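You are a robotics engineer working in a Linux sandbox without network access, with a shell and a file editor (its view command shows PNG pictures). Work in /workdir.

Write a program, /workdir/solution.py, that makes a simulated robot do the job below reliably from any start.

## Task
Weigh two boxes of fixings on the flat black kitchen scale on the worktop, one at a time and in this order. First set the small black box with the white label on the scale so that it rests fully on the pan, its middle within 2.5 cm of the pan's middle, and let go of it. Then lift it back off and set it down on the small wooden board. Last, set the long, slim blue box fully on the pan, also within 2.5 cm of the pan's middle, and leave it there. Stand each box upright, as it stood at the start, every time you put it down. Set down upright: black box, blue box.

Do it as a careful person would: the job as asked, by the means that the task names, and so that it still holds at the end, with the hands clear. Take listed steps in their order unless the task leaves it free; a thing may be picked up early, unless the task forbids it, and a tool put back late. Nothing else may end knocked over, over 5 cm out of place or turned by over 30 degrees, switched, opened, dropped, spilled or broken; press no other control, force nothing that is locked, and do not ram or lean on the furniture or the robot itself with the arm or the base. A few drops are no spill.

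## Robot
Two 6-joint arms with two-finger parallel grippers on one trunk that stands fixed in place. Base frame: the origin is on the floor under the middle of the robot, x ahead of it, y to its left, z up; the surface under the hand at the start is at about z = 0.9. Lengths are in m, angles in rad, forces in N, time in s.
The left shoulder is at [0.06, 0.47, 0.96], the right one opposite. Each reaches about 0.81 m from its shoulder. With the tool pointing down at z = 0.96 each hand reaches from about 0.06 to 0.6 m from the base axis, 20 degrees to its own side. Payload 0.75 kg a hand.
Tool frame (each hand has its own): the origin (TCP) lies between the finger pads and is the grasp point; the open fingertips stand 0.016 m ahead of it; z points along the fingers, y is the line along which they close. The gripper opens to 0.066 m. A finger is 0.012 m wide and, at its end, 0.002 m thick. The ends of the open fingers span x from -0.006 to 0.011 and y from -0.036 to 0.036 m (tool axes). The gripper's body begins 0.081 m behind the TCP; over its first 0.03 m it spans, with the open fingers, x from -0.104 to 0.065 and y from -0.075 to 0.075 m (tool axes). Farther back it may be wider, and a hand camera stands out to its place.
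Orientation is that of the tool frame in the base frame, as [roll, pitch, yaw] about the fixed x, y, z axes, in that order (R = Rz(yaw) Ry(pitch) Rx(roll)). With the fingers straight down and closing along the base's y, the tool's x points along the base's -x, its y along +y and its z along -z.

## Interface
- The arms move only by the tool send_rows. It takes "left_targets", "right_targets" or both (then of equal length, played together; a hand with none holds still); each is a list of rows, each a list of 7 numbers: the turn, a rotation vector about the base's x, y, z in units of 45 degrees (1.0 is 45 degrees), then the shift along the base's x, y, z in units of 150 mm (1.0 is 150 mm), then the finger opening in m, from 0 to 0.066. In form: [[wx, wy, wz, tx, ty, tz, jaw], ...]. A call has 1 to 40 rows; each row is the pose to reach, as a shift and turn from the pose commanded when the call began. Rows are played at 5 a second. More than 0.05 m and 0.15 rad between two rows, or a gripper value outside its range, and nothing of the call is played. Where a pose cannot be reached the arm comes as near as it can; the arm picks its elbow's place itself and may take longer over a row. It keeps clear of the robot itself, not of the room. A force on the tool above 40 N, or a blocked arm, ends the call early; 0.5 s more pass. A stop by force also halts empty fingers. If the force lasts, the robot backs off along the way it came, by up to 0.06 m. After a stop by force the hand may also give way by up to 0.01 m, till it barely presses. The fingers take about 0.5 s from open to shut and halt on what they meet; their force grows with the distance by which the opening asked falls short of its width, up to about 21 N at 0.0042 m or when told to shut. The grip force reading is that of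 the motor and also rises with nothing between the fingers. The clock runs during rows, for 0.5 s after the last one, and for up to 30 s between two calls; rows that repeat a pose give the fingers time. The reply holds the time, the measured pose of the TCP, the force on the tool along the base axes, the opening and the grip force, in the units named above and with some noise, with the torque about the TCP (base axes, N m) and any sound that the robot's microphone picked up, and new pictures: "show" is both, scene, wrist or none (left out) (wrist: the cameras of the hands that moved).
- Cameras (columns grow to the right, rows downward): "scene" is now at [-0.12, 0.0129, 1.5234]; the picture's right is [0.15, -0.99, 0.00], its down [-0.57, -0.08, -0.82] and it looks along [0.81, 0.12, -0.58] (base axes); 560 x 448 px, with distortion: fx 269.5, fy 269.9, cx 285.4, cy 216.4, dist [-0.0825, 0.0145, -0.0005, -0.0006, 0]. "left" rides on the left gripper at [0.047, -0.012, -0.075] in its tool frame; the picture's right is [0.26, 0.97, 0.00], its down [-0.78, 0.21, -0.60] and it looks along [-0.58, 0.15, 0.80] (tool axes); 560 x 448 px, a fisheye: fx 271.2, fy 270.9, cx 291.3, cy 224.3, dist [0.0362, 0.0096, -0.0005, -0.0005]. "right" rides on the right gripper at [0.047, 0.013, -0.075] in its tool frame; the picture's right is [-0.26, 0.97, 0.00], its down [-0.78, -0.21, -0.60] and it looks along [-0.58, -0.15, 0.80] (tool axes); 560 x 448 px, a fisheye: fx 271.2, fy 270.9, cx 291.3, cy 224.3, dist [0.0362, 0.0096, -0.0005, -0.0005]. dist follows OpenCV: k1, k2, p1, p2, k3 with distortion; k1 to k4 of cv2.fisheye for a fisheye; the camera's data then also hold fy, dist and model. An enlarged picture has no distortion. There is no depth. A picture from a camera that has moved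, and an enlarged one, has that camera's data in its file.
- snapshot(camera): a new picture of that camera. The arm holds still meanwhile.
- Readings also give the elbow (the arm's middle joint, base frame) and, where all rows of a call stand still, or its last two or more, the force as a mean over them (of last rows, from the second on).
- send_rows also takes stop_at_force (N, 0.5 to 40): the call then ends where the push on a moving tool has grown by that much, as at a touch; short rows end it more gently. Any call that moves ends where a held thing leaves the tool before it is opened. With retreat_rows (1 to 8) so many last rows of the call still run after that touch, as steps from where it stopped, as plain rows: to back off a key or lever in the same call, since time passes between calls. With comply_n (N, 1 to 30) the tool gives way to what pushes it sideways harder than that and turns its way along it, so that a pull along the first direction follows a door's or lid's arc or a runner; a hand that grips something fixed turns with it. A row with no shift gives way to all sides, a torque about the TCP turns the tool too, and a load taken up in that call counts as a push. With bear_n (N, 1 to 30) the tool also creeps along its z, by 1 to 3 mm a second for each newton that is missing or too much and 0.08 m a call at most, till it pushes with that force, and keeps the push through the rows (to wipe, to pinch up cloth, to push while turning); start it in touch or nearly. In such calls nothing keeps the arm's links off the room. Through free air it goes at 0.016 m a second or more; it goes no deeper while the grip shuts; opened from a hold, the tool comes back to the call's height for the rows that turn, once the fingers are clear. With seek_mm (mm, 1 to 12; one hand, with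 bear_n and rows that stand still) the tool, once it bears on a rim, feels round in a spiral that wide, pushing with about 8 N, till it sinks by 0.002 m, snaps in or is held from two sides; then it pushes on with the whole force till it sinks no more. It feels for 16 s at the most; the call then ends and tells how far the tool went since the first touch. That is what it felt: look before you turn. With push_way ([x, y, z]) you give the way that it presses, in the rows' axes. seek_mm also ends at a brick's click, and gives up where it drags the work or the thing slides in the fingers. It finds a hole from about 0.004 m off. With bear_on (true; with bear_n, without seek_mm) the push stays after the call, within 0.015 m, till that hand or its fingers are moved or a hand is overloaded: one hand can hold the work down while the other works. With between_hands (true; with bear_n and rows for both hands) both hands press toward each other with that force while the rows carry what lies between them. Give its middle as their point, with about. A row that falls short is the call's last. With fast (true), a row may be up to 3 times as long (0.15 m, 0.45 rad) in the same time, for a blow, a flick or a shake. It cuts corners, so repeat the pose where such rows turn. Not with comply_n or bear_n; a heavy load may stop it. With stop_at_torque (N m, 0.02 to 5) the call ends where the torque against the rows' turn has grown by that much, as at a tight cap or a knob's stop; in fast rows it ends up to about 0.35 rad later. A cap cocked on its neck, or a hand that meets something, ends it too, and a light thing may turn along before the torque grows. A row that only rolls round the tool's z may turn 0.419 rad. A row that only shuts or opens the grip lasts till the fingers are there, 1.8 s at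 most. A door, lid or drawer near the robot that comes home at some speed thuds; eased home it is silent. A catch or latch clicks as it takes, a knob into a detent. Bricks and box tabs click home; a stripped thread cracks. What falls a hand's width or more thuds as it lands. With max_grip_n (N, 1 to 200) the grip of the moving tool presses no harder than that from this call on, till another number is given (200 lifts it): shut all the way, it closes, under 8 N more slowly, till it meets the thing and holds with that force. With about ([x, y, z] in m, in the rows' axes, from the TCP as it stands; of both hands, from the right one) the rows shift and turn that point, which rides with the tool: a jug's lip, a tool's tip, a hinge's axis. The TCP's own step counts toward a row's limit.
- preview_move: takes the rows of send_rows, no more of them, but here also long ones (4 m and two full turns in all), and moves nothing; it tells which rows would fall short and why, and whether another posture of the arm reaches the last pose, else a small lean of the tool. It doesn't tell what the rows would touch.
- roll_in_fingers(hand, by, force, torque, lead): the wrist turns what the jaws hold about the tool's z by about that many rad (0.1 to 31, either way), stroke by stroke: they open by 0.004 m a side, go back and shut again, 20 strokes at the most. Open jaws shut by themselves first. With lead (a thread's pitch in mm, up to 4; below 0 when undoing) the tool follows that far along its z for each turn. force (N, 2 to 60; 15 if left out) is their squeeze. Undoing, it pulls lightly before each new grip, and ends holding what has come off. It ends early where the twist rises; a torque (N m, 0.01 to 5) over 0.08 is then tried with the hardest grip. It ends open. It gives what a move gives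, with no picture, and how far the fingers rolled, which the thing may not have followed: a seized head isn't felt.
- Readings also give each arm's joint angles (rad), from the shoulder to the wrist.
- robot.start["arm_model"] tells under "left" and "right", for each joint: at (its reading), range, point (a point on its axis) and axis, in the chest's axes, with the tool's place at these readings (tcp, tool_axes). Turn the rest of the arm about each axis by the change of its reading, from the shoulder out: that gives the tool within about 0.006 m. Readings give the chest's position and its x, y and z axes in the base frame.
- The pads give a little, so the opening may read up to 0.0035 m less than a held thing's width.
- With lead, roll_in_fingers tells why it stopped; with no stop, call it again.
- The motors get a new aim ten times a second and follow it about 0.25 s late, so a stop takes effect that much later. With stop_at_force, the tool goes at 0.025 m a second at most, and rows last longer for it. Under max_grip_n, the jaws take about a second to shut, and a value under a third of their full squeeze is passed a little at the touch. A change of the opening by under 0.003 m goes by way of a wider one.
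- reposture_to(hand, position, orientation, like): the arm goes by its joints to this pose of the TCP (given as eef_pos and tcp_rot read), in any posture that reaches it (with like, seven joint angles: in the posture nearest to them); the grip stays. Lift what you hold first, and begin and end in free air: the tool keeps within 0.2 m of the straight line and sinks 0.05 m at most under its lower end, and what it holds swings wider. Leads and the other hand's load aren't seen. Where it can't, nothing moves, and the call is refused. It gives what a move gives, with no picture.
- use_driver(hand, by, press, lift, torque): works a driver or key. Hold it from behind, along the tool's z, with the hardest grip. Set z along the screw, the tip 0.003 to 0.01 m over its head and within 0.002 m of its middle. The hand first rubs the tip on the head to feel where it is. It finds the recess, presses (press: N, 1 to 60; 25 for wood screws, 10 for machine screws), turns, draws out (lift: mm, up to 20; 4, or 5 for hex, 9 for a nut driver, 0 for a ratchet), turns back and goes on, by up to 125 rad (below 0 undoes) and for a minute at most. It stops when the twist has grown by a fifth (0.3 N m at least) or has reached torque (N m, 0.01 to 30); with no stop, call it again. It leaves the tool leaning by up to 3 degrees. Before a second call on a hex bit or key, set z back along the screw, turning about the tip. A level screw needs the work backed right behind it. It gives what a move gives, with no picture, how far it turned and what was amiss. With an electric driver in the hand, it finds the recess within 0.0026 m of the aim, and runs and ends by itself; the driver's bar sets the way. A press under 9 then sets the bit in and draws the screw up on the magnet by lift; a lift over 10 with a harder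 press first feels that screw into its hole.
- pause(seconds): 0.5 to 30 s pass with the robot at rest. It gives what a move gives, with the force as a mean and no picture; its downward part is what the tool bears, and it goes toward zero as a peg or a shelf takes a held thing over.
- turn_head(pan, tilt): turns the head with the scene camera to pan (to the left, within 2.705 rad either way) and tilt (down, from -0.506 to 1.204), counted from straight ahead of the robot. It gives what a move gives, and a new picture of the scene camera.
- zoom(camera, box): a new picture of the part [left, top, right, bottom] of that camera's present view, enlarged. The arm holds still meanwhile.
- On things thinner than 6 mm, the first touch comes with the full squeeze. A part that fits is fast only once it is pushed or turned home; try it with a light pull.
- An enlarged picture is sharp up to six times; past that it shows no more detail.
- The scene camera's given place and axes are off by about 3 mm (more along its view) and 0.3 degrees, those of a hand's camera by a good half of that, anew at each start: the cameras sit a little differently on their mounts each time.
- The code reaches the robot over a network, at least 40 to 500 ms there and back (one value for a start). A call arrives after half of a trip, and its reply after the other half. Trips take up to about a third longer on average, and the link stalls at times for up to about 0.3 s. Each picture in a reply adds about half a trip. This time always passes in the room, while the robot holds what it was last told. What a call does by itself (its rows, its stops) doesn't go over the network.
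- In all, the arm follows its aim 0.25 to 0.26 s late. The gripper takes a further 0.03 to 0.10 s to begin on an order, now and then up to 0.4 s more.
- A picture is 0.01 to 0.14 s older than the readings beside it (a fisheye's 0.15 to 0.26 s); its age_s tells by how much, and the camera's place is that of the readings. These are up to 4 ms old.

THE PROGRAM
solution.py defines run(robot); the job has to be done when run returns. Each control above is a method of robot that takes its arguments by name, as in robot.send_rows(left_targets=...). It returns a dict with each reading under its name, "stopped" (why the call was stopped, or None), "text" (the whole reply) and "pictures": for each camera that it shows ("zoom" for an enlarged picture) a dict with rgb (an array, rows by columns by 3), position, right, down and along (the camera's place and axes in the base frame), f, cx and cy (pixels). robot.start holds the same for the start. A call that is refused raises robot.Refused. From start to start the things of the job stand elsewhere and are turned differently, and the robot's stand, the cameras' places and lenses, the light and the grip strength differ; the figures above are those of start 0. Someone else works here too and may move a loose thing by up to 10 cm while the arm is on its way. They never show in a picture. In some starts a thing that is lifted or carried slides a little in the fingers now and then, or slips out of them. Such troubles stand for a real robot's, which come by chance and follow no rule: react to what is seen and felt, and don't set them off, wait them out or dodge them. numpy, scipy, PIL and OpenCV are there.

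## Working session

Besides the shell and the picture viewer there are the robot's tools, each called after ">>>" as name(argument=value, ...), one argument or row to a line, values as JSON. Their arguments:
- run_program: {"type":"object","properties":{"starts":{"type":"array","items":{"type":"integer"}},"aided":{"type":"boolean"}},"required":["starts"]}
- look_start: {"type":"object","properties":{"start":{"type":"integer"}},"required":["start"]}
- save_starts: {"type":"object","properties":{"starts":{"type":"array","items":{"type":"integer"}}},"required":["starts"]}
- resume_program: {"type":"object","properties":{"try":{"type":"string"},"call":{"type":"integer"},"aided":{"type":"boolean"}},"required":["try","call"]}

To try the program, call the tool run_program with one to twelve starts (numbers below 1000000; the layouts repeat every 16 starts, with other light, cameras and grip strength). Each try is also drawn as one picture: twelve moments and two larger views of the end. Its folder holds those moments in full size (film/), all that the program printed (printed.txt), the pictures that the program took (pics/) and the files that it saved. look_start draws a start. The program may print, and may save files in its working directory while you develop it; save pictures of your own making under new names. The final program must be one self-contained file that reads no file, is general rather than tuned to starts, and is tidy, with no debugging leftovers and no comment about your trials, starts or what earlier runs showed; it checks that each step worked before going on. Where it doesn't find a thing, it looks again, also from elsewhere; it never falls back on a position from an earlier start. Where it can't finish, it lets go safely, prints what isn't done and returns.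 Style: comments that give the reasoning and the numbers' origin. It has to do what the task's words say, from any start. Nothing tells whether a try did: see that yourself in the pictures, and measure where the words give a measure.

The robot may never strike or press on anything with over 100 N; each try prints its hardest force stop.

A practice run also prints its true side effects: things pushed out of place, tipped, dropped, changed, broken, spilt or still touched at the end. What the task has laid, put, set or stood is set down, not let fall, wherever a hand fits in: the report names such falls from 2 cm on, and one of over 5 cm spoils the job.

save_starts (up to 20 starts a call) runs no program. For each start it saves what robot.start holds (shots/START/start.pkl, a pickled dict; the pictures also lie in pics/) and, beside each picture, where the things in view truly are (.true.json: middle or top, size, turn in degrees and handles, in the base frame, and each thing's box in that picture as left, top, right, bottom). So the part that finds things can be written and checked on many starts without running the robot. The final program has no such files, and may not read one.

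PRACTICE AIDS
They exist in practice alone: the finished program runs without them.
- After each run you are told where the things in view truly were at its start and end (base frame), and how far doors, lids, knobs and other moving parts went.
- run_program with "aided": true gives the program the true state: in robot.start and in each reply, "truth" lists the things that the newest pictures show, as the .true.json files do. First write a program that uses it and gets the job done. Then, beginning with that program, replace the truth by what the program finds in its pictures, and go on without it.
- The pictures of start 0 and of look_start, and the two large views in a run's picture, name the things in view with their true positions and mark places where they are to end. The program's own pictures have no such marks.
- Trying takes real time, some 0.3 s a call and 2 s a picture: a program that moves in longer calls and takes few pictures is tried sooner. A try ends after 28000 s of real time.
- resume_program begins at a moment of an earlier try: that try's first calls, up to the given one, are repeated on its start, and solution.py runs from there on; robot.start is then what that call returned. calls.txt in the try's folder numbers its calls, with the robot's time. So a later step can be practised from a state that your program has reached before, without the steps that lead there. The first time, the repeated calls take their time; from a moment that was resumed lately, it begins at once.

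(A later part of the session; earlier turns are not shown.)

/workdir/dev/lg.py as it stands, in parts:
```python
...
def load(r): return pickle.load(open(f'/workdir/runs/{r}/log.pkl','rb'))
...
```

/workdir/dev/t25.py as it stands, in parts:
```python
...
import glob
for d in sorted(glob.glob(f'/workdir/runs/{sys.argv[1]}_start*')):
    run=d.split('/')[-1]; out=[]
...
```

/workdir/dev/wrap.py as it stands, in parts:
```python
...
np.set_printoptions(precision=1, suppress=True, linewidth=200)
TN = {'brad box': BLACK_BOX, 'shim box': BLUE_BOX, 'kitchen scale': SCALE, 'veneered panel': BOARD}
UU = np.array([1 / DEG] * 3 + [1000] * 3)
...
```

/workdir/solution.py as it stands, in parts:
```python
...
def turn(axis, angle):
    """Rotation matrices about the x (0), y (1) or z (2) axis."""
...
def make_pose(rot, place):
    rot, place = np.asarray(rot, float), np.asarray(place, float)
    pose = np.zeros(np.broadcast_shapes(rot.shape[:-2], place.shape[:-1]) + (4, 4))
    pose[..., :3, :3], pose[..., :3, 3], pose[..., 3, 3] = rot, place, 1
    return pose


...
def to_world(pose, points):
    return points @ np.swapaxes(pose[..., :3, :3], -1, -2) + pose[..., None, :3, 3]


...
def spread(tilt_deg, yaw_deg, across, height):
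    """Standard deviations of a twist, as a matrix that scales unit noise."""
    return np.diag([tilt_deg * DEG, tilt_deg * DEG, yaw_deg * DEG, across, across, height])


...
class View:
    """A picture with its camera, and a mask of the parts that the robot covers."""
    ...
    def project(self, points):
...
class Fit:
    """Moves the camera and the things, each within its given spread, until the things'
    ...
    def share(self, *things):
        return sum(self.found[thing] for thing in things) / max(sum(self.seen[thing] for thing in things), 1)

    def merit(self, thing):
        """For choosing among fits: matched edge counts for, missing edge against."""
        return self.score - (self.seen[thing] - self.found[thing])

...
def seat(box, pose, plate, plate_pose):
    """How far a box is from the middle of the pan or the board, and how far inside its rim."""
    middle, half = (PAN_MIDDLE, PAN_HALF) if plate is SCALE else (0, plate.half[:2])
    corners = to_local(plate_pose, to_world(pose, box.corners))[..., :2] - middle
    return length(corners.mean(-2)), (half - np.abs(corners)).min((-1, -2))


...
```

```bash
cd /workdir/runs; ls 019_start1008 019_start1008/film; ls 019_start1008/pics | grep png | tr '\n' ' ' | cut -c1-900; echo; cat 019_start1008/pics/$(ls 019_start1008/pics | grep zoom.json | head -1) | tr -d ' \n' | cut -c1-600; echo; grep -v -E "s (send_rows|zoom|snapshot|turn_head)$" 019_start1008/calls.txt; cat 019_start1008/printed.txt; awk '{printf "%s:%s ", $1, substr($4,1,2)}' 019_start1008/calls.txt
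```

```text
019_start1008:
calls.txt
film
film.png
pics
printed.txt
solution.py

019_start1008/film:
00_0s.png
01_19s.png
02_48s.png
03_73s.png
04_91s.png
05_113s.png
06_139s.png
07_171s.png
08_205s.png
09_263s.png
10_310s.png
11_363s.png
000_left.png 000_right.png 000_scene.png 009_scene.png 010_zoom.png 012_right.png 015_zoom.png 016_right.png 018_zoom.png 019_right.png 022_zoom.png 023_right.png 025_right.png 028_right.png 033_right.png 034_right.png 042_right.png 052_zoom.png 053_right.png 056_zoom.png 057_right.png 059_zoom.png 060_right.png 063_zoom.png 064_right.png 066_right.png 068_right.png 073_right.png 074_zoom.png 078_right.png 079_zoom.png 081_right.png 082_zoom.png 086_right.png 087_zoom.png 095_right.png 104_zoom.png 105_right.png 108_zoom.png 109_right.png 111_zoom.png 112_right.png 114_zoom.png 115_right.png 118_right.png 120_right.png 126_right.png 127_zoom.png 130_right.png 131_zoom.png 135_right.png 136_zoom.png 143_right.png 152_zoom.png 153_right.png 155_zoom.png 156_right.png 158_zoom.png 159_right.png 162_zoom.png 163_right.png 165_right.png 167_right.png 172_right.png 173_right.png 179_right.png 

{"position":[-0.1242,-0.0002,1.5118],"right":[-0.0016,-1.0,0.0],"down":[-0.683,0.0011,-0.7304],"along":[0.7304,-0.0012,-0.683],"f":682.6,"cx":239.3,"cy":206.6,"age_s":0.035}

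The black box has slid in the fingers; it is put down and gripped anew.
The blue box has slid in the fingers; it is put down and gripped anew.
Done: the black box was weighed and stands on the board, the blue box on the scale.
1:se 2:se 3:se 4:se 5:se 6:se 7:tu 8:zo 9:sn 10:se 11:zo 12:sn 13:se 14:zo 15:sn 16:se 17:zo 18:sn 19:se 20:sn 21:se 22:sn 23:se 24:se 25:se 26:sn 27:sn 28:se 29:se 30:se 31:se 32:se 33:sn 34:se 35:se 36:se 37:se 38:se 39:se 40:zo 41:sn 42:se 43:zo 44:sn 45:se 46:zo 47:sn 48:se 49:zo 50:sn 51:se 52:sn 53:se 54:sn 55:se 56:se 57:se 58:sn 59:zo 60:se 61:se 62:sn 63:zo 64:se 65:sn 66:zo 67:se 68:se 69:sn 70:zo 71:se 72:se 73:se 74:se 75:se 76:se 77:sn 78:se 79:se 80:se 81:se 82:se 83:se 84:zo 85:sn 86:se 87:zo 88:sn 89:se 90:zo 91:sn 92:se 93:zo 94:sn 95:se 96:sn 97:se 98:sn 99:se 100:se 101:se 102:se 103:sn 104:zo 105:se 106:se 107:sn 108:zo 109:se 110:se 111:sn 112:zo 113:se 114:se 115:se 116:se 117:se 118:se 119:sn 120:se 121:se 122:se 123:se 124:se 125:se 126:zo 127:sn 128:se 129:zo 130:sn 131:se 132:zo 133:sn 134:se 135:zo 136:sn 137:se 138:sn 139:se 140:sn 141:se 142:se 143:se 144:sn 145:sn 146:se 147:se 148:se 149:se 150:se 151:sn 152:se 153:se 154:se 155:se 156:se 157:se 158:zo 159:sn 160:se 161:zo 162:sn 163:se 164:zo 165:sn 166:se 167:zo 168:sn 169:se 170:sn 171:se 172:sn 173:se 174:se 175:se 176:sn 177:zo 178:se 179:se 180:sn 181:zo 182:se 183:se 184:sn 185:zo 186:se 187:se 188:sn 189:zo 190:se 191:se 192:se 193:se 194:se 195:se 196:sn 197:se 198:se 199:se 200:se 201:se 202:se 203:zo 
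```

View /workdir/runs/019_start1008/film.png

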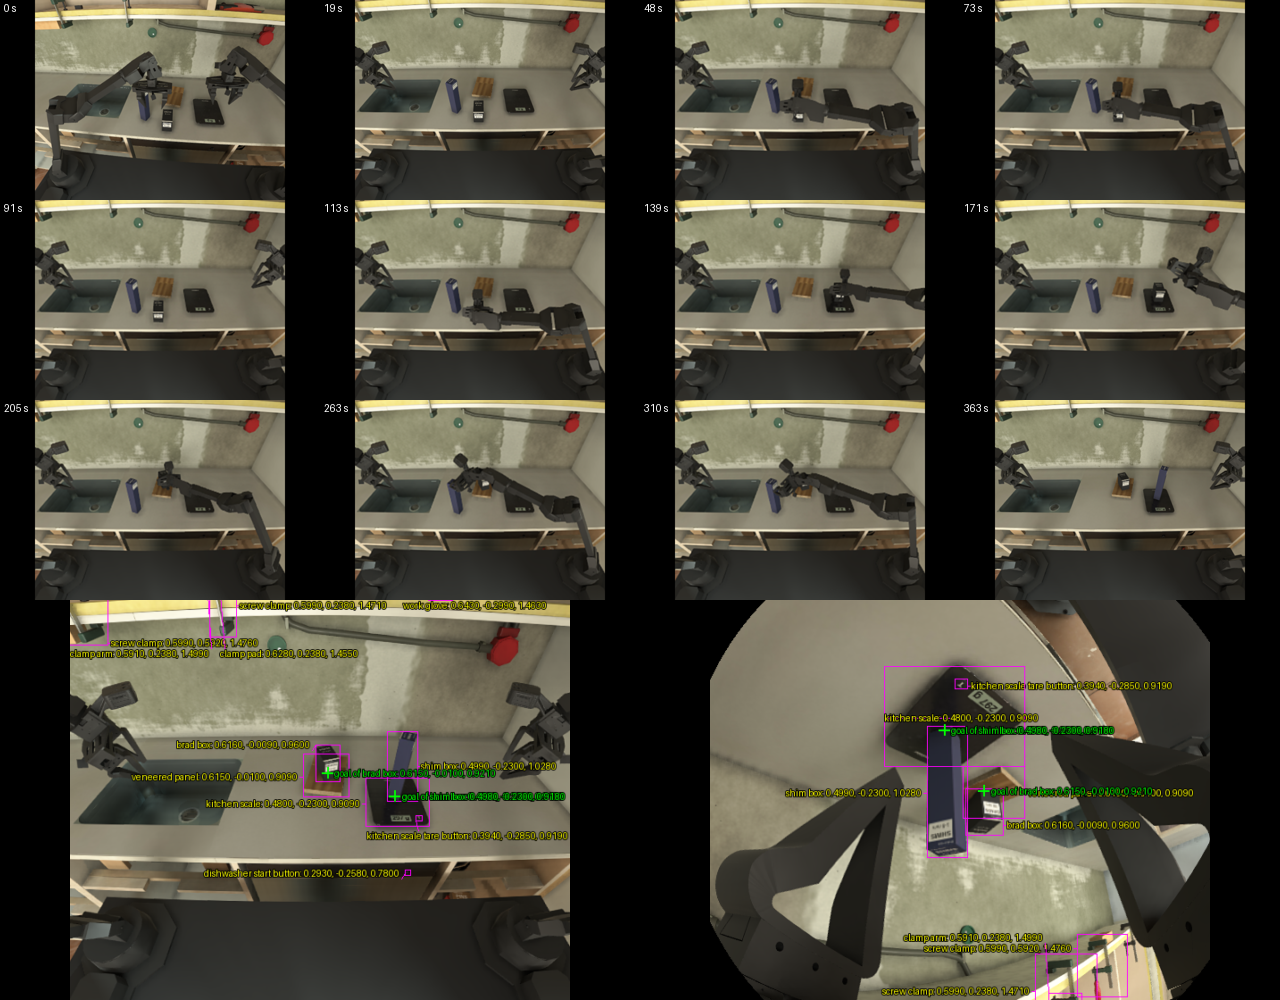

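```bash
cd /workdir/dev; head -8 ../runs/019_start1008/calls.txt | tr '\n' ';'; echo; cat > verify.py <<'EOF'
"""black box on the pan, measured in the pictures of unaided runs: python3 verify.py 019"""
import sys,glob,json,numpy as np,cv2,os
sys.path.insert(0,'/workdir')
import solution as S
from PIL import Image
def truth(start,name):
    for f in glob.glob(f'/workdir/shots/{start%16}/**/*.true.json',recursive=True):
        j=json.load(open(f)); 
        for t in (j if isinstance(j,list) else j['things']):
            if t['name']==name: return np.array(t.get('centre') or t.get('middle'))
tiles=[]
for d in sorted(glob.glob(f'/workdir/runs/{sys.argv[1]}_start*')):
    st=int(d.split('start')[-1]); sc=S.make_pose(S.turn(2,-np.pi/2),truth(st,'kitchen scale'))
    fs=sorted(glob.glob(d+'/pics/*.png')); ns=[int(os.path.basename(f)[:3]) for f in fs]; best=None
    for i,f in enumerate(fs):
        if 'zoom' not in f or ns[i]-ns[i-1]<6: continue
        p=json.load(open(f[:-3]+'json')); p['rgb']=np.array(Image.open(f).convert('RGB')); v=S.View(p)
        s=S.Fit(v,{S.SCALE:sc},{S.SCALE:S.spread(0,1,.005,0)}).poses[S.SCALE]
        c=S.to_world(s,np.array([[0,.018,.009+.0425]]))[0]
        fit=max((S.Fit(v,{S.SCALE:s,S.BLACK_BOX:S.make_pose(S.turn(2,y*S.DEG),c)},{S.BLACK_BOX:S.spread(0,6,.008,0)}) for y in range(0,360,15)),key=lambda f:f.merit(S.BLACK_BOX))
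        if fit.share(S.BLACK_BOX)>.7: best=f,fit,v,c,p; break
    if not best: print(st,'not among the saved pictures'); continue
    f,fit,v,c,p=best; off,ins=S.seat(S.BLACK_BOX,fit.poses[S.BLACK_BOX],S.SCALE,fit.poses[S.SCALE])
    print(st,os.path.basename(f),f'match {fit.share(S.BLACK_BOX):.2f} off {off*1e3:.0f} mm, inside {ins*1e3:.0f} mm')
    u=v.project(c-[.015,0,.02]); r=p['f']*.16
    M=np.array([[130/r,0,130-u[0]*130/r],[0,130/r,130-u[1]*130/r]])
    t=cv2.warpAffine((255*(p['rgb']/255.)**.65).astype(np.uint8),M,(260,260),flags=cv2.INTER_CUBIC); cv2.putText(t,f'{st} {off*1e3:.0f}mm',(4,16),0,.55,(255,255,0),2); tiles.append(t)
tiles+=[tiles[0]*0]*(-len(tiles)%4)
Image.fromarray(np.vstack([np.hstack(tiles[i:i+4]) for i in range(0,len(tiles),4)])).save(f'/tmp/weighed_{sys.argv[1]}.png')
EOF
python3 verify.py 019
```

```text
1 2.1 s send_rows;2 7.4 s send_rows;3 8.9 s send_rows;4 10.4 s send_rows;5 12.5 s send_rows;6 17.4 s send_rows;7 18.6 s turn_head;8 33.1 s zoom;
1008 104_zoom.png match 1.00 off 3 mm, inside 22 mm
1009 067_zoom.png match 1.00 off 4 mm, inside 16 mm
1010 057_zoom.png match 1.00 off 1 mm, inside 24 mm
1011 109_zoom.png match 1.00 off 2 mm, inside 23 mm
1012 107_zoom.png match 1.00 off 0 mm, inside 25 mm
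1013 119_zoom.png match 1.00 off 1 mm, inside 17 mm
1014 063_zoom.png match 1.00 off 1 mm, inside 24 mm
1015 059_zoom.png match 1.00 off 2 mm, inside 23 mm
1016 060_zoom.png match 1.00 off 1 mm, inside 25 mm
1017 060_zoom.png match 1.00 off 3 mm, inside 22 mm
1018 062_zoom.png match 1.00 off 1 mm, inside 24 mm
1019 060_zoom.png match 1.00 off 2 mm, inside 16 mm
```

View /tmp/weighed_019.png

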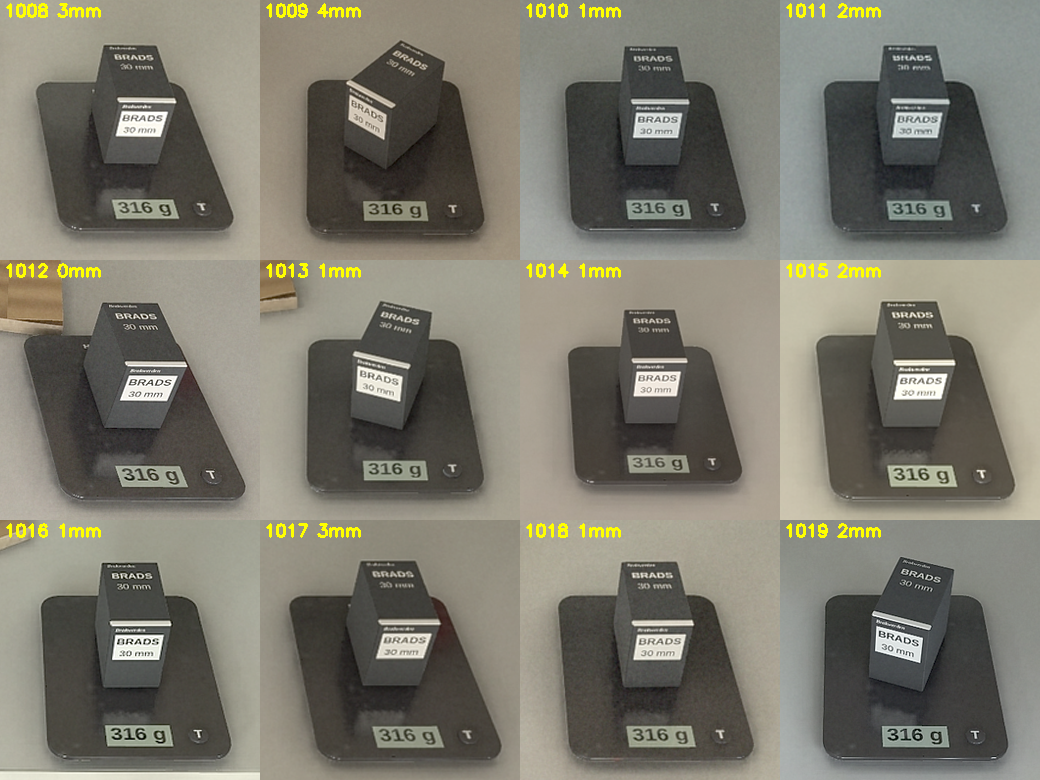

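```bash
cd /workdir/runs; awk '{printf "%s:%s ", $1, substr($4,1,2)}' 019_start1010/calls.txt | cut -c1-700; echo; ls 019_start1010/pics | grep png | tr '\n' ' ' | cut -c1-700; ls 019_start1010/film | tr '\n' ' '; cat ../dev/sheet.py
```

```text
1:se 2:se 3:se 4:se 5:tu 6:zo 7:sn 8:se 9:zo 10:sn 11:se 12:zo 13:sn 14:se 15:zo 16:sn 17:se 18:sn 19:se 20:sn 21:se 22:se 23:se 24:sn 25:zo 26:se 27:se 28:sn 29:zo 30:se 31:se 32:se 33:se 34:se 35:se 36:se 37:sn 38:se 39:se 40:se 41:se 42:se 43:se 44:zo 45:sn 46:se 47:zo 48:sn 49:se 50:zo 51:sn 52:se 53:zo 54:sn 55:se 56:sn 57:se 58:sn 59:se 60:se 61:se 62:sn 63:zo 64:se 65:se 66:se 67:se 68:se 69:se 70:se 71:se 72:se 73:tu 74:zo 75:sn 76:se 77:zo 78:sn 79:se 80:zo 81:sn 82:se 83:zo 84:sn 85:se 86:sn 87:se 88:se 89:sn 90:se 91:se 92:se 93:sn 94:zo 95:se 96:se 97:sn 98:zo 99:se 100:se 101:se 102:se 103:se 104:se 105:sn 106:se 107:se 108:se 109:se 110:se 111:se 112:se 113:se 114:zo 115:sn 116

000_left.png 000_right.png 000_scene.png 007_scene.png 008_zoom.png 010_right.png 013_zoom.png 014_right.png 016_zoom.png 017_right.png 020_zoom.png 021_right.png 023_right.png 026_right.png 031_right.png 032_zoom.png 036_right.png 037_zoom.png 047_right.png 057_zoom.png 058_right.png 061_zoom.png 062_right.png 064_zoom.png 065_right.png 068_zoom.png 069_right.png 071_right.png 074_right.png 079_right.png 080_zoom.png 093_scene.png 094_zoom.png 096_left.png 099_zoom.png 100_left.png 102_zoom.png 103_left.png 105_zoom.png 106_left.png 109_left.png 112_left.png 117_left.png 118_zoom.png 121_left.png 122_zoom.png 130_left.png 141_zoom.png 142_left.png 144_zoom.png 145_left.png 148_zoom.png 149_
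00_0s.png 01_16s.png 02_54s.png 03_75s.png 04_94s.png 05_120s.png 06_150s.png 07_185s.png 08_218s.png 09_256s.png 10_323s.png 11_362s.png import sys
from PIL import Image, ImageDraw
out=sys.argv[1]; fs=sys.argv[2:]
n=3; rows=(len(fs)+n-1)//n
im=Image.new('RGB',(560*n,448*rows))
for i,f in enumerate(fs):
    a=Image.open(f).convert('RGB'); a.thumbnail((560,448)); ImageDraw.Draw(a).text((2,2),f.split('/')[-1],fill=(255,255,0))
    im.paste(a,((i%n)*560,(i//n)*448))
im.save(out)
```

```bash
cd /workdir/runs/019_start1010; sed -n '61,73p' calls.txt | tr '\n' ';'; python3 ../../dev/sheet.py /tmp/s1010.png pics/079_right.png pics/080_zoom.png film/05_120s.png film/06_150s.png pics/093_scene.png pics/094_zoom.png
```

```text
61 133.9 s send_rows;62 134.1 s snapshot;63 134.6 s zoom;64 138.5 s send_rows;65 141.5 s send_rows;66 145.7 s send_rows;67 149.7 s send_rows;68 151.2 s send_rows;69 152.8 s send_rows;70 154.4 s send_rows;71 156.7 s send_rows;72 163.6 s send_rows;73 164.9 s turn_head;
```

View /tmp/s1010.png

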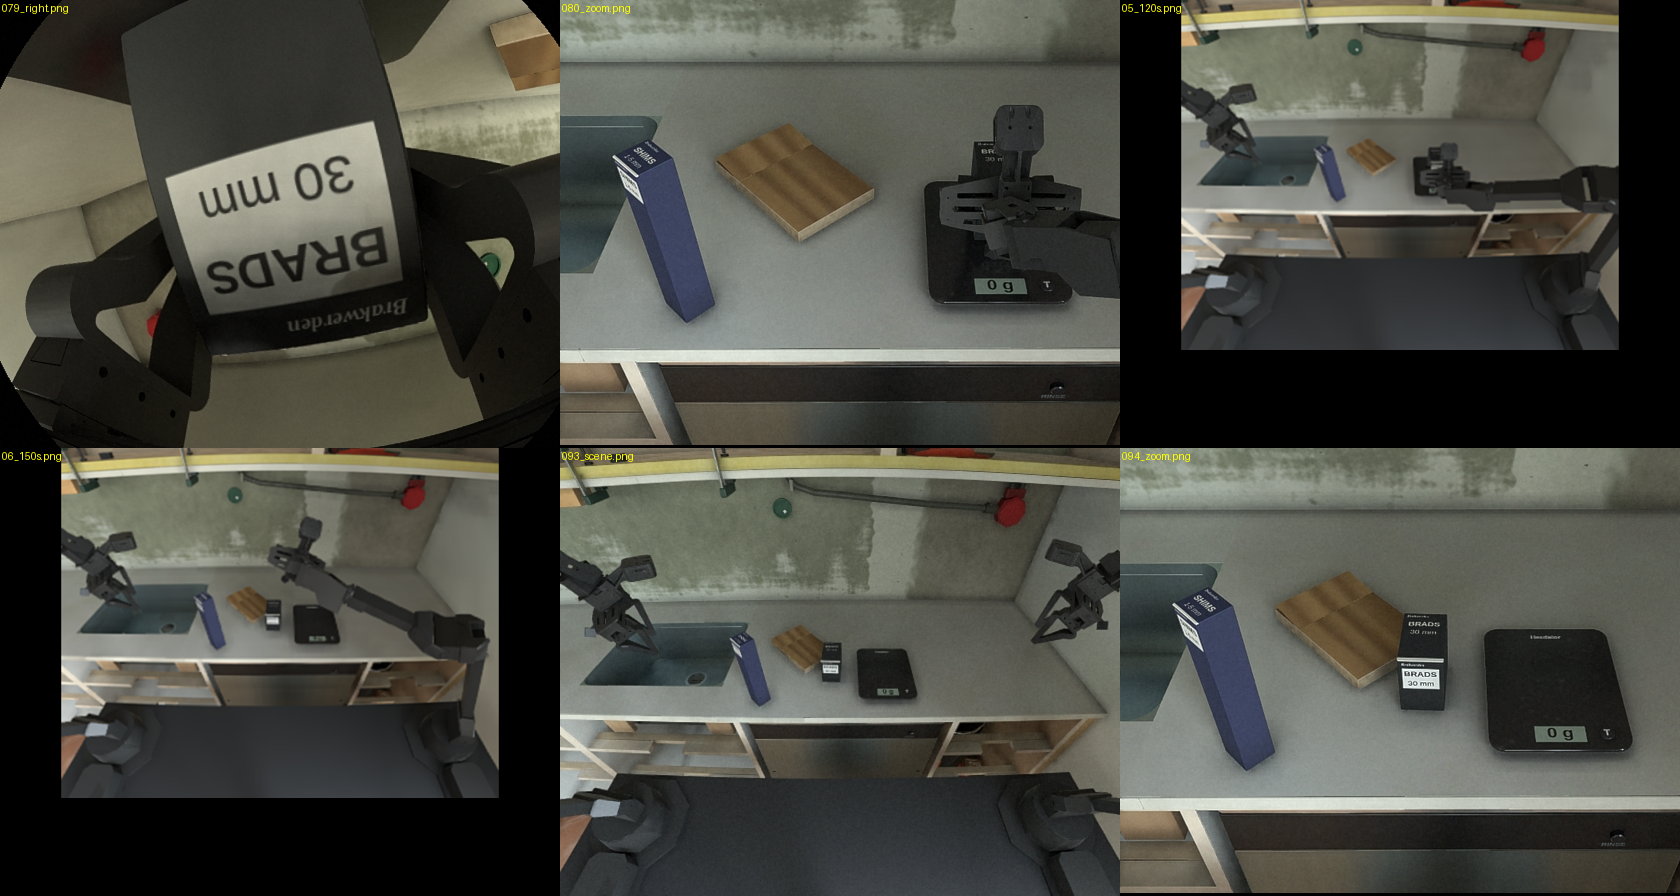

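>>> run_program(
  starts=[2012,2013,2014,2015,2016,2017,2018,2019,2020,2021,2028,2029],
)

```text
start 2012: the program ran to its end; ended at 358 s after 179 calls; force stops 0; side effects: none; picture: runs/020_start2012/film.png
truly, at the start (base frame, m): brad box middle [0.307, -0.083, 0.942], turned -90.0 degrees; kitchen scale pan top [0.448, -0.225, 0.918], turned -90.0 degrees; veneered panel middle [0.649, 0.076, 0.909], turned -107.0 degrees; shim box middle [0.332, 0.143, 1.01], turned -144.0 degrees; kitchen scale tare button middle [0.344, -0.28, 0.919], slid to -0.0 (shut 0.0, open 0.002); kitchen scale middle [0.43, -0.225, 0.909], turned -90.0 degrees; dishwasher start button middle [0.293, -0.208, 0.78], slid to -0.0 (shut 0.0, open 0.004)
truly, at the end (base frame, m): brad box middle [0.65, 0.074, 0.96], turned 49.0 degrees; kitchen scale pan top [0.448, -0.225, 0.918], turned -90.0 degrees; veneered panel middle [0.649, 0.076, 0.909], turned -107.0 degrees; shim box middle [0.449, -0.225, 1.028], turned -124.0 degrees; kitchen scale tare button middle [0.344, -0.28, 0.919], slid to -0.0 (shut 0.0, open 0.002); kitchen scale middle [0.43, -0.225, 0.909], turned -90.0 degrees; screw clamp middle [0.599, 0.288, 1.471], turned -90.0 degrees; clamp arm middle [0.591, 0.288, 1.499], slid to 0.0 (shut -0.031, open 0.055); clamp pad middle [0.628, 0.288, 1.455], slid to 0.0001 (shut -0.012, open 0.008); screw clamp middle [0.599, 0.642, 1.476], turned -90.0 degrees; dishwasher start button middle [0.293, -0.208, 0.78], slid to -0.0 (shut 0.0, open 0.004)
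truly, parts that move: kitchen scale tare button slides from 0 (shut) to 2 (open) mm: -0 at the start, -0 to -0 on the way, -0 at the end; dishwasher start button slides from 0 (shut) to 4 (open) mm: -0 at the start, -0 to -0 on the way, -0 at the end; clamp pad slides from -12 (shut) to 8 (open) mm: 0.1 at the start, 0.1 to 0.1 on the way, 0.1 at the end; clamp arm slides from -31 (shut) to 55 (open) mm: 0 at the start, 0 to 0 on the way, 0 at the end; clamp handle turns from -2160 (shut) to 1440 (open) degrees: 21.6 at the start, 21.6 to 21.6 on the way, 21.6 at the end
Done: the black box was weighed and stands on the board, the blue box on the scale.

start 2013: the program ran to its end; ended at 324 s after 177 calls; force stops 0; side effects: none; picture: runs/020_start2013/film.png
truly, at the start (base frame, m): brad box middle [0.404, 0.066, 0.942], turned -90.0 degrees; kitchen scale pan top [0.498, -0.062, 0.918], turned -90.0 degrees; veneered panel middle [0.697, 0.147, 0.909], turned -164.0 degrees; shim box middle [0.413, 0.209, 1.01], turned 79.0 degrees; kitchen scale tare button middle [0.394, -0.117, 0.919], slid to -0.0 (shut 0.0, open 0.002); kitchen scale middle [0.48, -0.062, 0.909], turned -90.0 degrees; dishwasher start button middle [0.343, -0.208, 0.78], slid to -0.0 (shut 0.0, open 0.004)
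truly, at the end (base frame, m): brad box middle [0.699, 0.147, 0.96], turned -90.0 degrees; kitchen scale pan top [0.498, -0.062, 0.918], turned -90.0 degrees; veneered panel middle [0.697, 0.147, 0.909], turned -164.0 degrees; shim box middle [0.498, -0.064, 1.028], turned 61.0 degrees; kitchen scale tare button middle [0.394, -0.117, 0.919], slid to -0.0 (shut 0.0, open 0.002); screw clamp middle [0.649, 0.288, 1.471], turned -90.0 degrees
truly, parts that move: kitchen scale tare button slides from 0 (shut) to 2 (open) mm: -0 at the start, -0 to -0 on the way, -0 at the end; dishwasher start button slides from 0 (shut) to 4 (open) mm: -0 at the start, -0 to -0 on the way, -0 at the end; clamp pad slides from -12 (shut) to 8 (open) mm: 0.1 at the start, 0.1 to 0.1 on the way, 0.1 at the end; clamp arm slides from -31 (shut) to 55 (open) mm: 0 at the start, 0 to 0 on the way, 0 at the end; clamp handle turns from -2160 (shut) to 1440 (open) degrees: 21.6 at the start, 21.6 to 21.6 on the way, 21.6 at the end
Done: the black box was weighed and stands on the board, the blue box on the scale.

start 2014: the program ran to its end; ended at 604 s after 275 calls; force stops 0; side effects: none; picture: runs/020_start2014/film.png
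truly, at the start (base frame, m): brad box middle [0.434, -0.063, 0.942], turned -90.0 degrees; kitchen scale pan top [0.548, -0.23, 0.918], turned -90.0 degrees; veneered panel middle [0.676, 0.107, 0.909], turned 66.0 degrees; shim box middle [0.422, 0.035, 1.01], turned -175.0 degrees; kitchen scale tare button middle [0.444, -0.285, 0.919], slid to -0.0 (shut 0.0, open 0.002); kitchen scale middle [0.53, -0.23, 0.909], turned -90.0 degrees; dishwasher start button middle [0.343, -0.258, 0.78], slid to -0.0 (shut 0.0, open 0.004)
truly, at the end (base frame, m): brad box middle [0.677, 0.108, 0.96], turned -110.0 degrees; kitchen scale pan top [0.548, -0.23, 0.918], turned -90.0 degrees; veneered panel middle [0.676, 0.107, 0.909], turned 66.0 degrees; shim box middle [0.544, -0.23, 1.028], turned 164.0 degrees; kitchen scale tare button middle [0.444, -0.285, 0.919], slid to -0.0 (shut 0.0, open 0.002); kitchen scale middle [0.53, -0.23, 0.909], turned -90.0 degrees; screw clamp middle [0.649, 0.238, 1.471], turned -90.0 degrees
truly, parts that move: kitchen scale tare button slides from 0 (shut) to 2 (open) mm: -0 at the start, -0 to -0 on the way, -0 at the end; dishwasher start button slides from 0 (shut) to 4 (open) mm: -0 at the start, -0 to -0 on the way, -0 at the end; clamp pad slides from -12 (shut) to 8 (open) mm: 0.1 at the start, 0.1 to 0.1 on the way, 0.1 at the end; clamp arm slides from -31 (shut) to 55 (open) mm: 0 at the start, 0 to 0 on the way, 0 at the end; clamp handle turns from -2160 (shut) to 1440 (open) degrees: 21.6 at the start, 21.6 to 21.6 on the way, 21.6 at the end
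The black box has slid in the fingers; it is put down and gripped anew.
The black box has slid in the fingers; it is put down and gripped anew.
Done: the black box was weighed and stands on the board, the blue box on the scale.

start 2015: the program ran to its end; ended at 393 s after 202 calls; force stops 0; side effects: none; picture: runs/020_start2015/film.png
truly, at the start (base frame, m): brad box middle [0.354, -0.006, 0.942], turned -90.0 degrees; kitchen scale pan top [0.498, -0.213, 0.918], turned -90.0 degrees; veneered panel middle [0.623, 0.009, 0.909], turned -92.0 degrees; shim box middle [0.374, 0.191, 1.01], turned -4.0 degrees; kitchen scale tare button middle [0.394, -0.268, 0.919], slid to -0.0 (shut 0.0, open 0.002); kitchen scale middle [0.48, -0.213, 0.909], turned -90.0 degrees; dishwasher start button middle [0.343, -0.208, 0.78], slid to -0.0 (shut 0.0, open 0.004)
truly, at the end (base frame, m): brad box middle [0.626, 0.009, 0.96], turned -60.0 degrees; kitchen scale pan top [0.498, -0.213, 0.918], turned -90.0 degrees; veneered panel middle [0.623, 0.009, 0.909], turned -92.0 degrees; shim box middle [0.498, -0.212, 1.028], turned -2.0 degrees; kitchen scale tare button middle [0.394, -0.268, 0.919], slid to -0.0 (shut 0.0, open 0.002); kitchen scale middle [0.48, -0.213, 0.909], turned -90.0 degrees; screw clamp middle [0.649, 0.288, 1.471], turned -90.0 degrees
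truly, parts that move: kitchen scale tare button slides from 0 (shut) to 2 (open) mm: -0 at the start, -0 to -0 on the way, -0 at the end; dishwasher start button slides from 0 (shut) to 4 (open) mm: -0 at the start, -0 to -0 on the way, -0 at the end; clamp pad slides from -12 (shut) to 8 (open) mm: 0.1 at the start, 0.1 to 0.1 on the way, 0.1 at the end; clamp arm slides from -31 (shut) to 55 (open) mm: 0 at the start, 0 to 0 on the way, 0 at the end
Starting afresh: the black box slipped out of the fingers.
The blue box has slid in the fingers; it is put down and gripped anew.
Done: the black box was weighed and stands on the board, the blue box on the scale.

start 2016: the program ran to its end; ended at 270 s after 139 calls; force stops 0; side effects: none; picture: runs/020_start2016/film.png
truly, at the start (base frame, m): brad box middle [0.358, 0.021, 0.942], turned -90.0 degrees; kitchen scale pan top [0.498, -0.23, 0.918], turned -90.0 degrees; veneered panel middle [0.615, -0.01, 0.909], turned -10.0 degrees; shim box middle [0.403, 0.157, 1.01], turned 154.0 degrees; kitchen scale tare button middle [0.394, -0.285, 0.919], slid to -0.0 (shut 0.0, open 0.002); kitchen scale middle [0.48, -0.23, 0.909], turned -90.0 degrees; dishwasher start button middle [0.293, -0.258, 0.78], slid to -0.0 (shut 0.0, open 0.004)
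truly, at the end (base frame, m): brad box middle [0.619, -0.01, 0.96], turned -70.0 degrees; kitchen scale pan top [0.498, -0.23, 0.918], turned -90.0 degrees; veneered panel middle [0.615, -0.01, 0.909], turned -10.0 degrees; shim box middle [0.499, -0.232, 1.028], turned 155.0 degrees; kitchen scale tare button middle [0.394, -0.285, 0.919], slid to -0.0 (shut 0.0, open 0.002); kitchen scale middle [0.48, -0.23, 0.909], turned -90.0 degrees; screw clamp middle [0.599, 0.238, 1.471], turned -90.0 degrees; screw clamp middle [0.599, 0.592, 1.476], turned -90.0 degrees; dishwasher start button middle [0.293, -0.258, 0.78], slid to -0.0 (shut 0.0, open 0.004); clamp pad middle [0.628, 0.238, 1.455], slid to 0.0001 (shut -0.012, open 0.008); work glove middle [0.643, -0.298, 1.463]; clamp arm middle [0.591, 0.238, 1.499], slid to 0.0 (shut -0.031, open 0.055)
truly, parts that move: kitchen scale tare button slides from 0 (shut) to 2 (open) mm: -0 at the start, -0 to -0 on the way, -0 at the end; dishwasher start button slides from 0 (shut) to 4 (open) mm: -0 at the start, -0 to -0 on the way, -0 at the end; clamp pad slides from -12 (shut) to 8 (open) mm: 0.1 at the start, 0.1 to 0.1 on the way, 0.1 at the end; clamp arm slides from -31 (shut) to 55 (open) mm: 0 at the start, 0 to 0 on the way, 0 at the end
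Done: the black box was weighed and stands on the board, the blue box on the scale.

start 2017: the program ran to its end; ended at 308 s after 173 calls; force stops 0; side effects: none; picture: runs/020_start2017/film.png
truly, at the start (base frame, m): brad box middle [0.346, 0.084, 0.942], turned -90.0 degrees; kitchen scale pan top [0.491, -0.08, 0.918], turned -90.0 degrees; veneered panel middle [0.587, 0.219, 0.909], turned -179.0 degrees; shim box middle [0.369, 0.22, 1.01], turned 115.0 degrees; kitchen scale tare button middle [0.387, -0.135, 0.919], slid to -0.0 (shut 0.0, open 0.002); kitchen scale middle [0.473, -0.08, 0.909], turned -90.0 degrees; dishwasher start button middle [0.293, -0.108, 0.78], slid to -0.0 (shut 0.0, open 0.004)
truly, at the end (base frame, m): brad box middle [0.588, 0.22, 0.96], turned -89.0 degrees; kitchen scale pan top [0.491, -0.08, 0.918], turned -90.0 degrees; veneered panel middle [0.587, 0.219, 0.909], turned -179.0 degrees; shim box middle [0.491, -0.082, 1.028], turned 55.0 degrees; screw clamp middle [0.599, 0.388, 1.471], turned -90.0 degrees; kitchen scale tare button middle [0.387, -0.135, 0.919], slid to -0.0 (shut 0.0, open 0.002); clamp pad middle [0.628, 0.388, 1.455], slid to 0.0001 (shut -0.012, open 0.008); clamp arm middle [0.591, 0.388, 1.499], slid to 0.0 (shut -0.031, open 0.055); kitchen scale middle [0.473, -0.08, 0.909], turned -90.0 degrees
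truly, parts that move: kitchen scale tare button slides from 0 (shut) to 2 (open) mm: -0 at the start, -0 to -0 on the way, -0 at the end; dishwasher start button slides from 0 (shut) to 4 (open) mm: -0 at the start, -0 to -0 on the way, -0 at the end; clamp pad slides from -12 (shut) to 8 (open) mm: 0.1 at the start, 0.1 to 0.1 on the way, 0.1 at the end; clamp arm slides from -31 (shut) to 55 (open) mm: 0 at the start, 0 to 0 on the way, 0 at the end; clamp handle turns from -2160 (shut) to 1440 (open) degrees: 21.6 at the start, 21.6 to 21.6 on the way, 21.6 at the end
Done: the black box was weighed and stands on the board, the blue box on the scale.

start 2018: the program ran to its end; ended at 354 s after 167 calls; force stops 0; side effects: none; picture: runs/020_start2018/film.png
truly, at the start (base frame, m): brad box middle [0.406, 0.009, 0.942], turned -90.0 degrees; kitchen scale pan top [0.498, -0.127, 0.918], turned -90.0 degrees; veneered panel middle [0.603, 0.141, 0.909], turned 42.0 degrees; shim box middle [0.383, 0.24, 1.01], turned -134.0 degrees; kitchen scale tare button middle [0.394, -0.182, 0.919], slid to -0.0 (shut 0.0, open 0.002); kitchen scale middle [0.48, -0.127, 0.909], turned -90.0 degrees; dishwasher start button middle [0.343, -0.208, 0.78], slid to -0.0 (shut 0.0, open 0.004); screw clamp middle [0.649, 0.288, 1.471], turned -90.0 degrees
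truly, at the end (base frame, m): brad box middle [0.603, 0.143, 0.96], turned -70.0 degrees; kitchen scale pan top [0.498, -0.127, 0.918], turned -90.0 degrees; veneered panel middle [0.603, 0.141, 0.909], turned 42.0 degrees; shim box middle [0.498, -0.13, 1.028], turned -154.0 degrees; kitchen scale tare button middle [0.394, -0.182, 0.919], slid to -0.0 (shut 0.0, open 0.002); kitchen scale middle [0.48, -0.127, 0.909], turned -90.0 degrees; screw clamp middle [0.649, 0.288, 1.471], turned -90.0 degrees; dishwasher start button middle [0.343, -0.208, 0.78], slid to -0.0 (shut 0.0, open 0.004)
truly, parts that move: kitchen scale tare button slides from 0 (shut) to 2 (open) mm: -0 at the start, -0 to -0 on the way, -0 at the end; dishwasher start button slides from 0 (shut) to 4 (open) mm: -0 at the start, -0 to -0 on the way, -0 at the end; clamp pad slides from -12 (shut) to 8 (open) mm: 0.1 at the start, 0.1 to 0.1 on the way, 0.1 at the end; clamp arm slides from -31 (shut) to 55 (open) mm: 0 at the start, 0 to 0 on the way, 0 at the end; clamp handle turns from -2160 (shut) to 1440 (open) degrees: 21.6 at the start, 21.6 to 21.6 on the way, 21.6 at the end
Done: the black box was weighed and stands on the board, the blue box on the scale.

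start 2019: the program ran to its end; ended at 459 s after 227 calls; force stops 0; side effects: none; picture: runs/020_start2019/film.png
truly, at the start (base frame, m): brad box middle [0.427, 0.024, 0.942], turned -90.0 degrees; kitchen scale pan top [0.498, -0.14, 0.918], turned -90.0 degrees; veneered panel middle [0.704, 0.141, 0.909], turned 152.0 degrees; shim box middle [0.358, 0.117, 1.01], turned 50.0 degrees; kitchen scale tare button middle [0.394, -0.195, 0.919], slid to -0.0 (shut 0.0, open 0.002); kitchen scale middle [0.48, -0.14, 0.909], turned -90.0 degrees; dishwasher start button middle [0.343, -0.058, 0.78], slid to -0.0 (shut 0.0, open 0.004)
truly, at the end (base frame, m): brad box middle [0.707, 0.139, 0.96], turned -111.0 degrees; kitchen scale pan top [0.498, -0.14, 0.918], turned -90.0 degrees; veneered panel middle [0.704, 0.141, 0.909], turned 152.0 degrees; shim box middle [0.497, -0.136, 1.028], turned 69.0 degrees; kitchen scale tare button middle [0.394, -0.195, 0.919], slid to -0.0 (shut 0.0, open 0.002); screw clamp middle [0.649, 0.438, 1.471], turned -90.0 degrees; kitchen scale middle [0.48, -0.14, 0.909], turned -90.0 degrees
truly, parts that move: kitchen scale tare button slides from 0 (shut) to 2 (open) mm: -0 at the start, -0 to -0 on the way, -0 at the end; dishwasher start button slides from 0 (shut) to 4 (open) mm: -0 at the start, -0 to -0 on the way, -0 at the end
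Starting afresh: the right hand does not see the things where they were.
Done: the black box was weighed and stands on the board, the blue box on the scale.

start 2020: the program ran to its end; ended at 320 s after 162 calls; force stops 0; side effects: none; picture: runs/020_start2020/film.png
truly, at the start (base frame, m): brad box middle [0.347, -0.162, 0.942], turned -90.0 degrees; kitchen scale pan top [0.448, -0.307, 0.918], turned -90.0 degrees; veneered panel middle [0.635, -0.186, 0.909], turned -101.0 degrees; shim box middle [0.365, -0.054, 1.01], turned -92.0 degrees; kitchen scale tare button middle [0.344, -0.362, 0.919], slid to -0.0 (shut 0.0, open 0.002); kitchen scale middle [0.43, -0.307, 0.909], turned -90.0 degrees
truly, at the end (base frame, m): brad box middle [0.637, -0.186, 0.96], turned -91.0 degrees; kitchen scale pan top [0.448, -0.307, 0.918], turned -90.0 degrees; veneered panel middle [0.635, -0.186, 0.909], turned -101.0 degrees; shim box middle [0.446, -0.307, 1.028], turned -93.0 degrees; kitchen scale tare button middle [0.344, -0.362, 0.919], slid to -0.0 (shut 0.0, open 0.002); kitchen scale middle [0.43, -0.307, 0.909], turned -90.0 degrees; screw clamp middle [0.599, 0.238, 1.471], turned -90.0 degrees; screw clamp middle [0.599, 0.592, 1.476], turned -90.0 degrees; dishwasher start button middle [0.293, -0.258, 0.78], slid to -0.0 (shut 0.0, open 0.004); work glove middle [0.643, -0.298, 1.463]; clamp pad middle [0.628, 0.238, 1.455], slid to 0.0001 (shut -0.012, open 0.008)
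truly, parts that move: kitchen scale tare button slides from 0 (shut) to 2 (open) mm: -0 at the start, -0 to -0 on the way, -0 at the end; dishwasher start button slides from 0 (shut) to 4 (open) mm: -0 at the start, -0 to -0 on the way, -0 at the end; clamp pad slides from -12 (shut) to 8 (open) mm: 0.1 at the start, 0.1 to 0.1 on the way, 0.1 at the end
Done: the black box was weighed and stands on the board, the blue box on the scale.

start 2021: the program ran to its end; ended at 294 s after 165 calls; force stops 0; side effects: none; picture: runs/020_start2021/film.png
truly, at the start (base frame, m): brad box middle [0.4, 0.072, 0.942], turned -90.0 degrees; kitchen scale pan top [0.489, -0.08, 0.918], turned -90.0 degrees; veneered panel middle [0.704, 0.128, 0.909], turned -80.0 degrees; shim box middle [0.374, 0.18, 1.01], turned 28.0 degrees; kitchen scale tare button middle [0.385, -0.135, 0.919], slid to -0.0 (shut 0.0, open 0.002); kitchen scale middle [0.471, -0.08, 0.909], turned -90.0 degrees; dishwasher start button middle [0.293, -0.108, 0.78], slid to -0.0 (shut 0.0, open 0.004); screw clamp middle [0.599, 0.388, 1.471], turned -90.0 degrees
truly, at the end (base frame, m): brad box middle [0.708, 0.128, 0.96], turned -90.0 degrees; kitchen scale pan top [0.489, -0.08, 0.918], turned -90.0 degrees; veneered panel middle [0.704, 0.128, 0.909], turned -80.0 degrees; shim box middle [0.491, -0.082, 1.028], turned -30.0 degrees; screw clamp middle [0.599, 0.388, 1.471], turned -90.0 degrees; kitchen scale tare button middle [0.385, -0.135, 0.919], slid to -0.0 (shut 0.0, open 0.002); clamp pad middle [0.628, 0.388, 1.455], slid to 0.0001 (shut -0.012, open 0.008); clamp arm middle [0.591, 0.388, 1.499], slid to 0.0 (shut -0.031, open 0.055); kitchen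 scale middle [0.471, -0.08, 0.909], turned -90.0 degrees
truly, parts that move: kitchen scale tare button slides from 0 (shut) to 2 (open) mm: -0 at the start, -0 to -0 on the way, -0 at the end; dishwasher start button slides from 0 (shut) to 4 (open) mm: -0 at the start, -0 to -0 on the way, -0 at the end; clamp pad slides from -12 (shut) to 8 (open) mm: 0.1 at the start, 0.1 to 0.1 on the way, 0.1 at the end; clamp arm slides from -31 (shut) to 55 (open) mm: 0 at the start, 0 to 0 on the way, 0 at the end
Done: the black box was weighed and stands on the board, the blue box on the scale.

start 2028: the program ran to its end; ended at 464 s after 223 calls; force stops 0; side effects: none; picture: runs/020_start2028/film.png
truly, at the start (base frame, m): brad box middle [0.307, -0.083, 0.942], turned -90.0 degrees; kitchen scale pan top [0.448, -0.225, 0.918], turned -90.0 degrees; veneered panel middle [0.649, 0.076, 0.909], turned -107.0 degrees; shim box middle [0.332, 0.143, 1.01], turned -144.0 degrees; kitchen scale tare button middle [0.344, -0.28, 0.919], slid to -0.0 (shut 0.0, open 0.002); kitchen scale middle [0.43, -0.225, 0.909], turned -90.0 degrees; dishwasher start button middle [0.293, -0.208, 0.78], slid to -0.0 (shut 0.0, open 0.004)
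truly, at the end (base frame, m): brad box middle [0.65, 0.074, 0.96], turned 29.0 degrees; kitchen scale pan top [0.448, -0.225, 0.918], turned -90.0 degrees; veneered panel middle [0.649, 0.076, 0.909], turned -107.0 degrees; shim box middle [0.453, -0.226, 1.028], turned -125.0 degrees; kitchen scale tare button middle [0.344, -0.28, 0.919], slid to -0.0 (shut 0.0, open 0.002); kitchen scale middle [0.43, -0.225, 0.909], turned -90.0 degrees; screw clamp middle [0.599, 0.288, 1.471], turned -90.0 degrees; clamp arm middle [0.591, 0.288, 1.499], slid to 0.0 (shut -0.031, open 0.055); clamp pad middle [0.628, 0.288, 1.455], slid to 0.0001 (shut -0.012, open 0.008); dishwasher start button middle [0.293, -0.208, 0.78], slid to -0.0 (shut 0.0, open 0.004); screw clamp middle [0.599, 0.642, 1.476], turned -90.0 degrees
truly, parts that move: kitchen scale tare button slides from 0 (shut) to 2 (open) mm: -0 at the start, -0 to -0 on the way, -0 at the end; dishwasher start button slides from 0 (shut) to 4 (open) mm: -0 at the start, -0 to -0 on the way, -0 at the end; clamp pad slides from -12 (shut) to 8 (open) mm: 0.1 at the start, 0.1 to 0.1 on the way, 0.1 at the end; clamp arm slides from -31 (shut) to 55 (open) mm: 0 at the start, 0 to 0 on the way, 0 at the end; clamp handle turns from -2160 (shut) to 1440 (open) degrees: 21.6 at the start, 21.6 to 21.6 on the way, 21.6 at the end
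Starting afresh: something has been moved.
The blue box has slid in the fingers; it is put down and gripped anew.
Done: the black box was weighed and stands on the board, the blue box on the scale.

start 2029: the program ran to its end; ended at 536 s after 268 calls; force stops 0; side effects: none; picture: runs/020_start2029/film.png
truly, at the start (base frame, m): brad box middle [0.404, 0.066, 0.942], turned -90.0 degrees; kitchen scale pan top [0.498, -0.062, 0.918], turned -90.0 degrees; veneered panel middle [0.697, 0.147, 0.909], turned -164.0 degrees; shim box middle [0.413, 0.209, 1.01], turned 79.0 degrees; kitchen scale tare button middle [0.394, -0.117, 0.919], slid to -0.0 (shut 0.0, open 0.002); kitchen scale middle [0.48, -0.062, 0.909], turned -90.0 degrees; dishwasher start button middle [0.343, -0.208, 0.78], slid to -0.0 (shut 0.0, open 0.004)
truly, at the end (base frame, m): brad box middle [0.699, 0.147, 0.96], turned -81.0 degrees; kitchen scale pan top [0.498, -0.062, 0.918], turned -90.0 degrees; veneered panel middle [0.697, 0.147, 0.909], turned -164.0 degrees; shim box middle [0.497, -0.064, 1.028], turned 59.0 degrees; kitchen scale tare button middle [0.394, -0.117, 0.919], slid to -0.0 (shut 0.0, open 0.002); screw clamp middle [0.649, 0.288, 1.471], turned -90.0 degrees
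truly, parts that move: kitchen scale tare button slides from 0 (shut) to 2 (open) mm: -0 at the start, -0 to -0 on the way, -0 at the end; dishwasher start button slides from 0 (shut) to 4 (open) mm: -0 at the start, -0 to -0 on the way, -0 at the end; clamp pad slides from -12 (shut) to 8 (open) mm: 0.1 at the start, 0.1 to 0.1 on the way, 0.1 at the end; clamp handle turns from -2160 (shut) to 1440 (open) degrees: 21.6 at the start, 21.6 to 21.6 on the way, 21.6 at the end; clamp arm slides from -31 (shut) to 55 (open) mm: 0 at the start, 0 to 0 on the way, 0 at the end
The black box has slid in the fingers; it is put down and gripped anew.
The blue box has slid in the fingers; it is put down and gripped anew.
The blue box has slid in the fingers; it is put down and gripped anew.
Done: the black box was weighed and stands on the board, the blue box on the scale.
```

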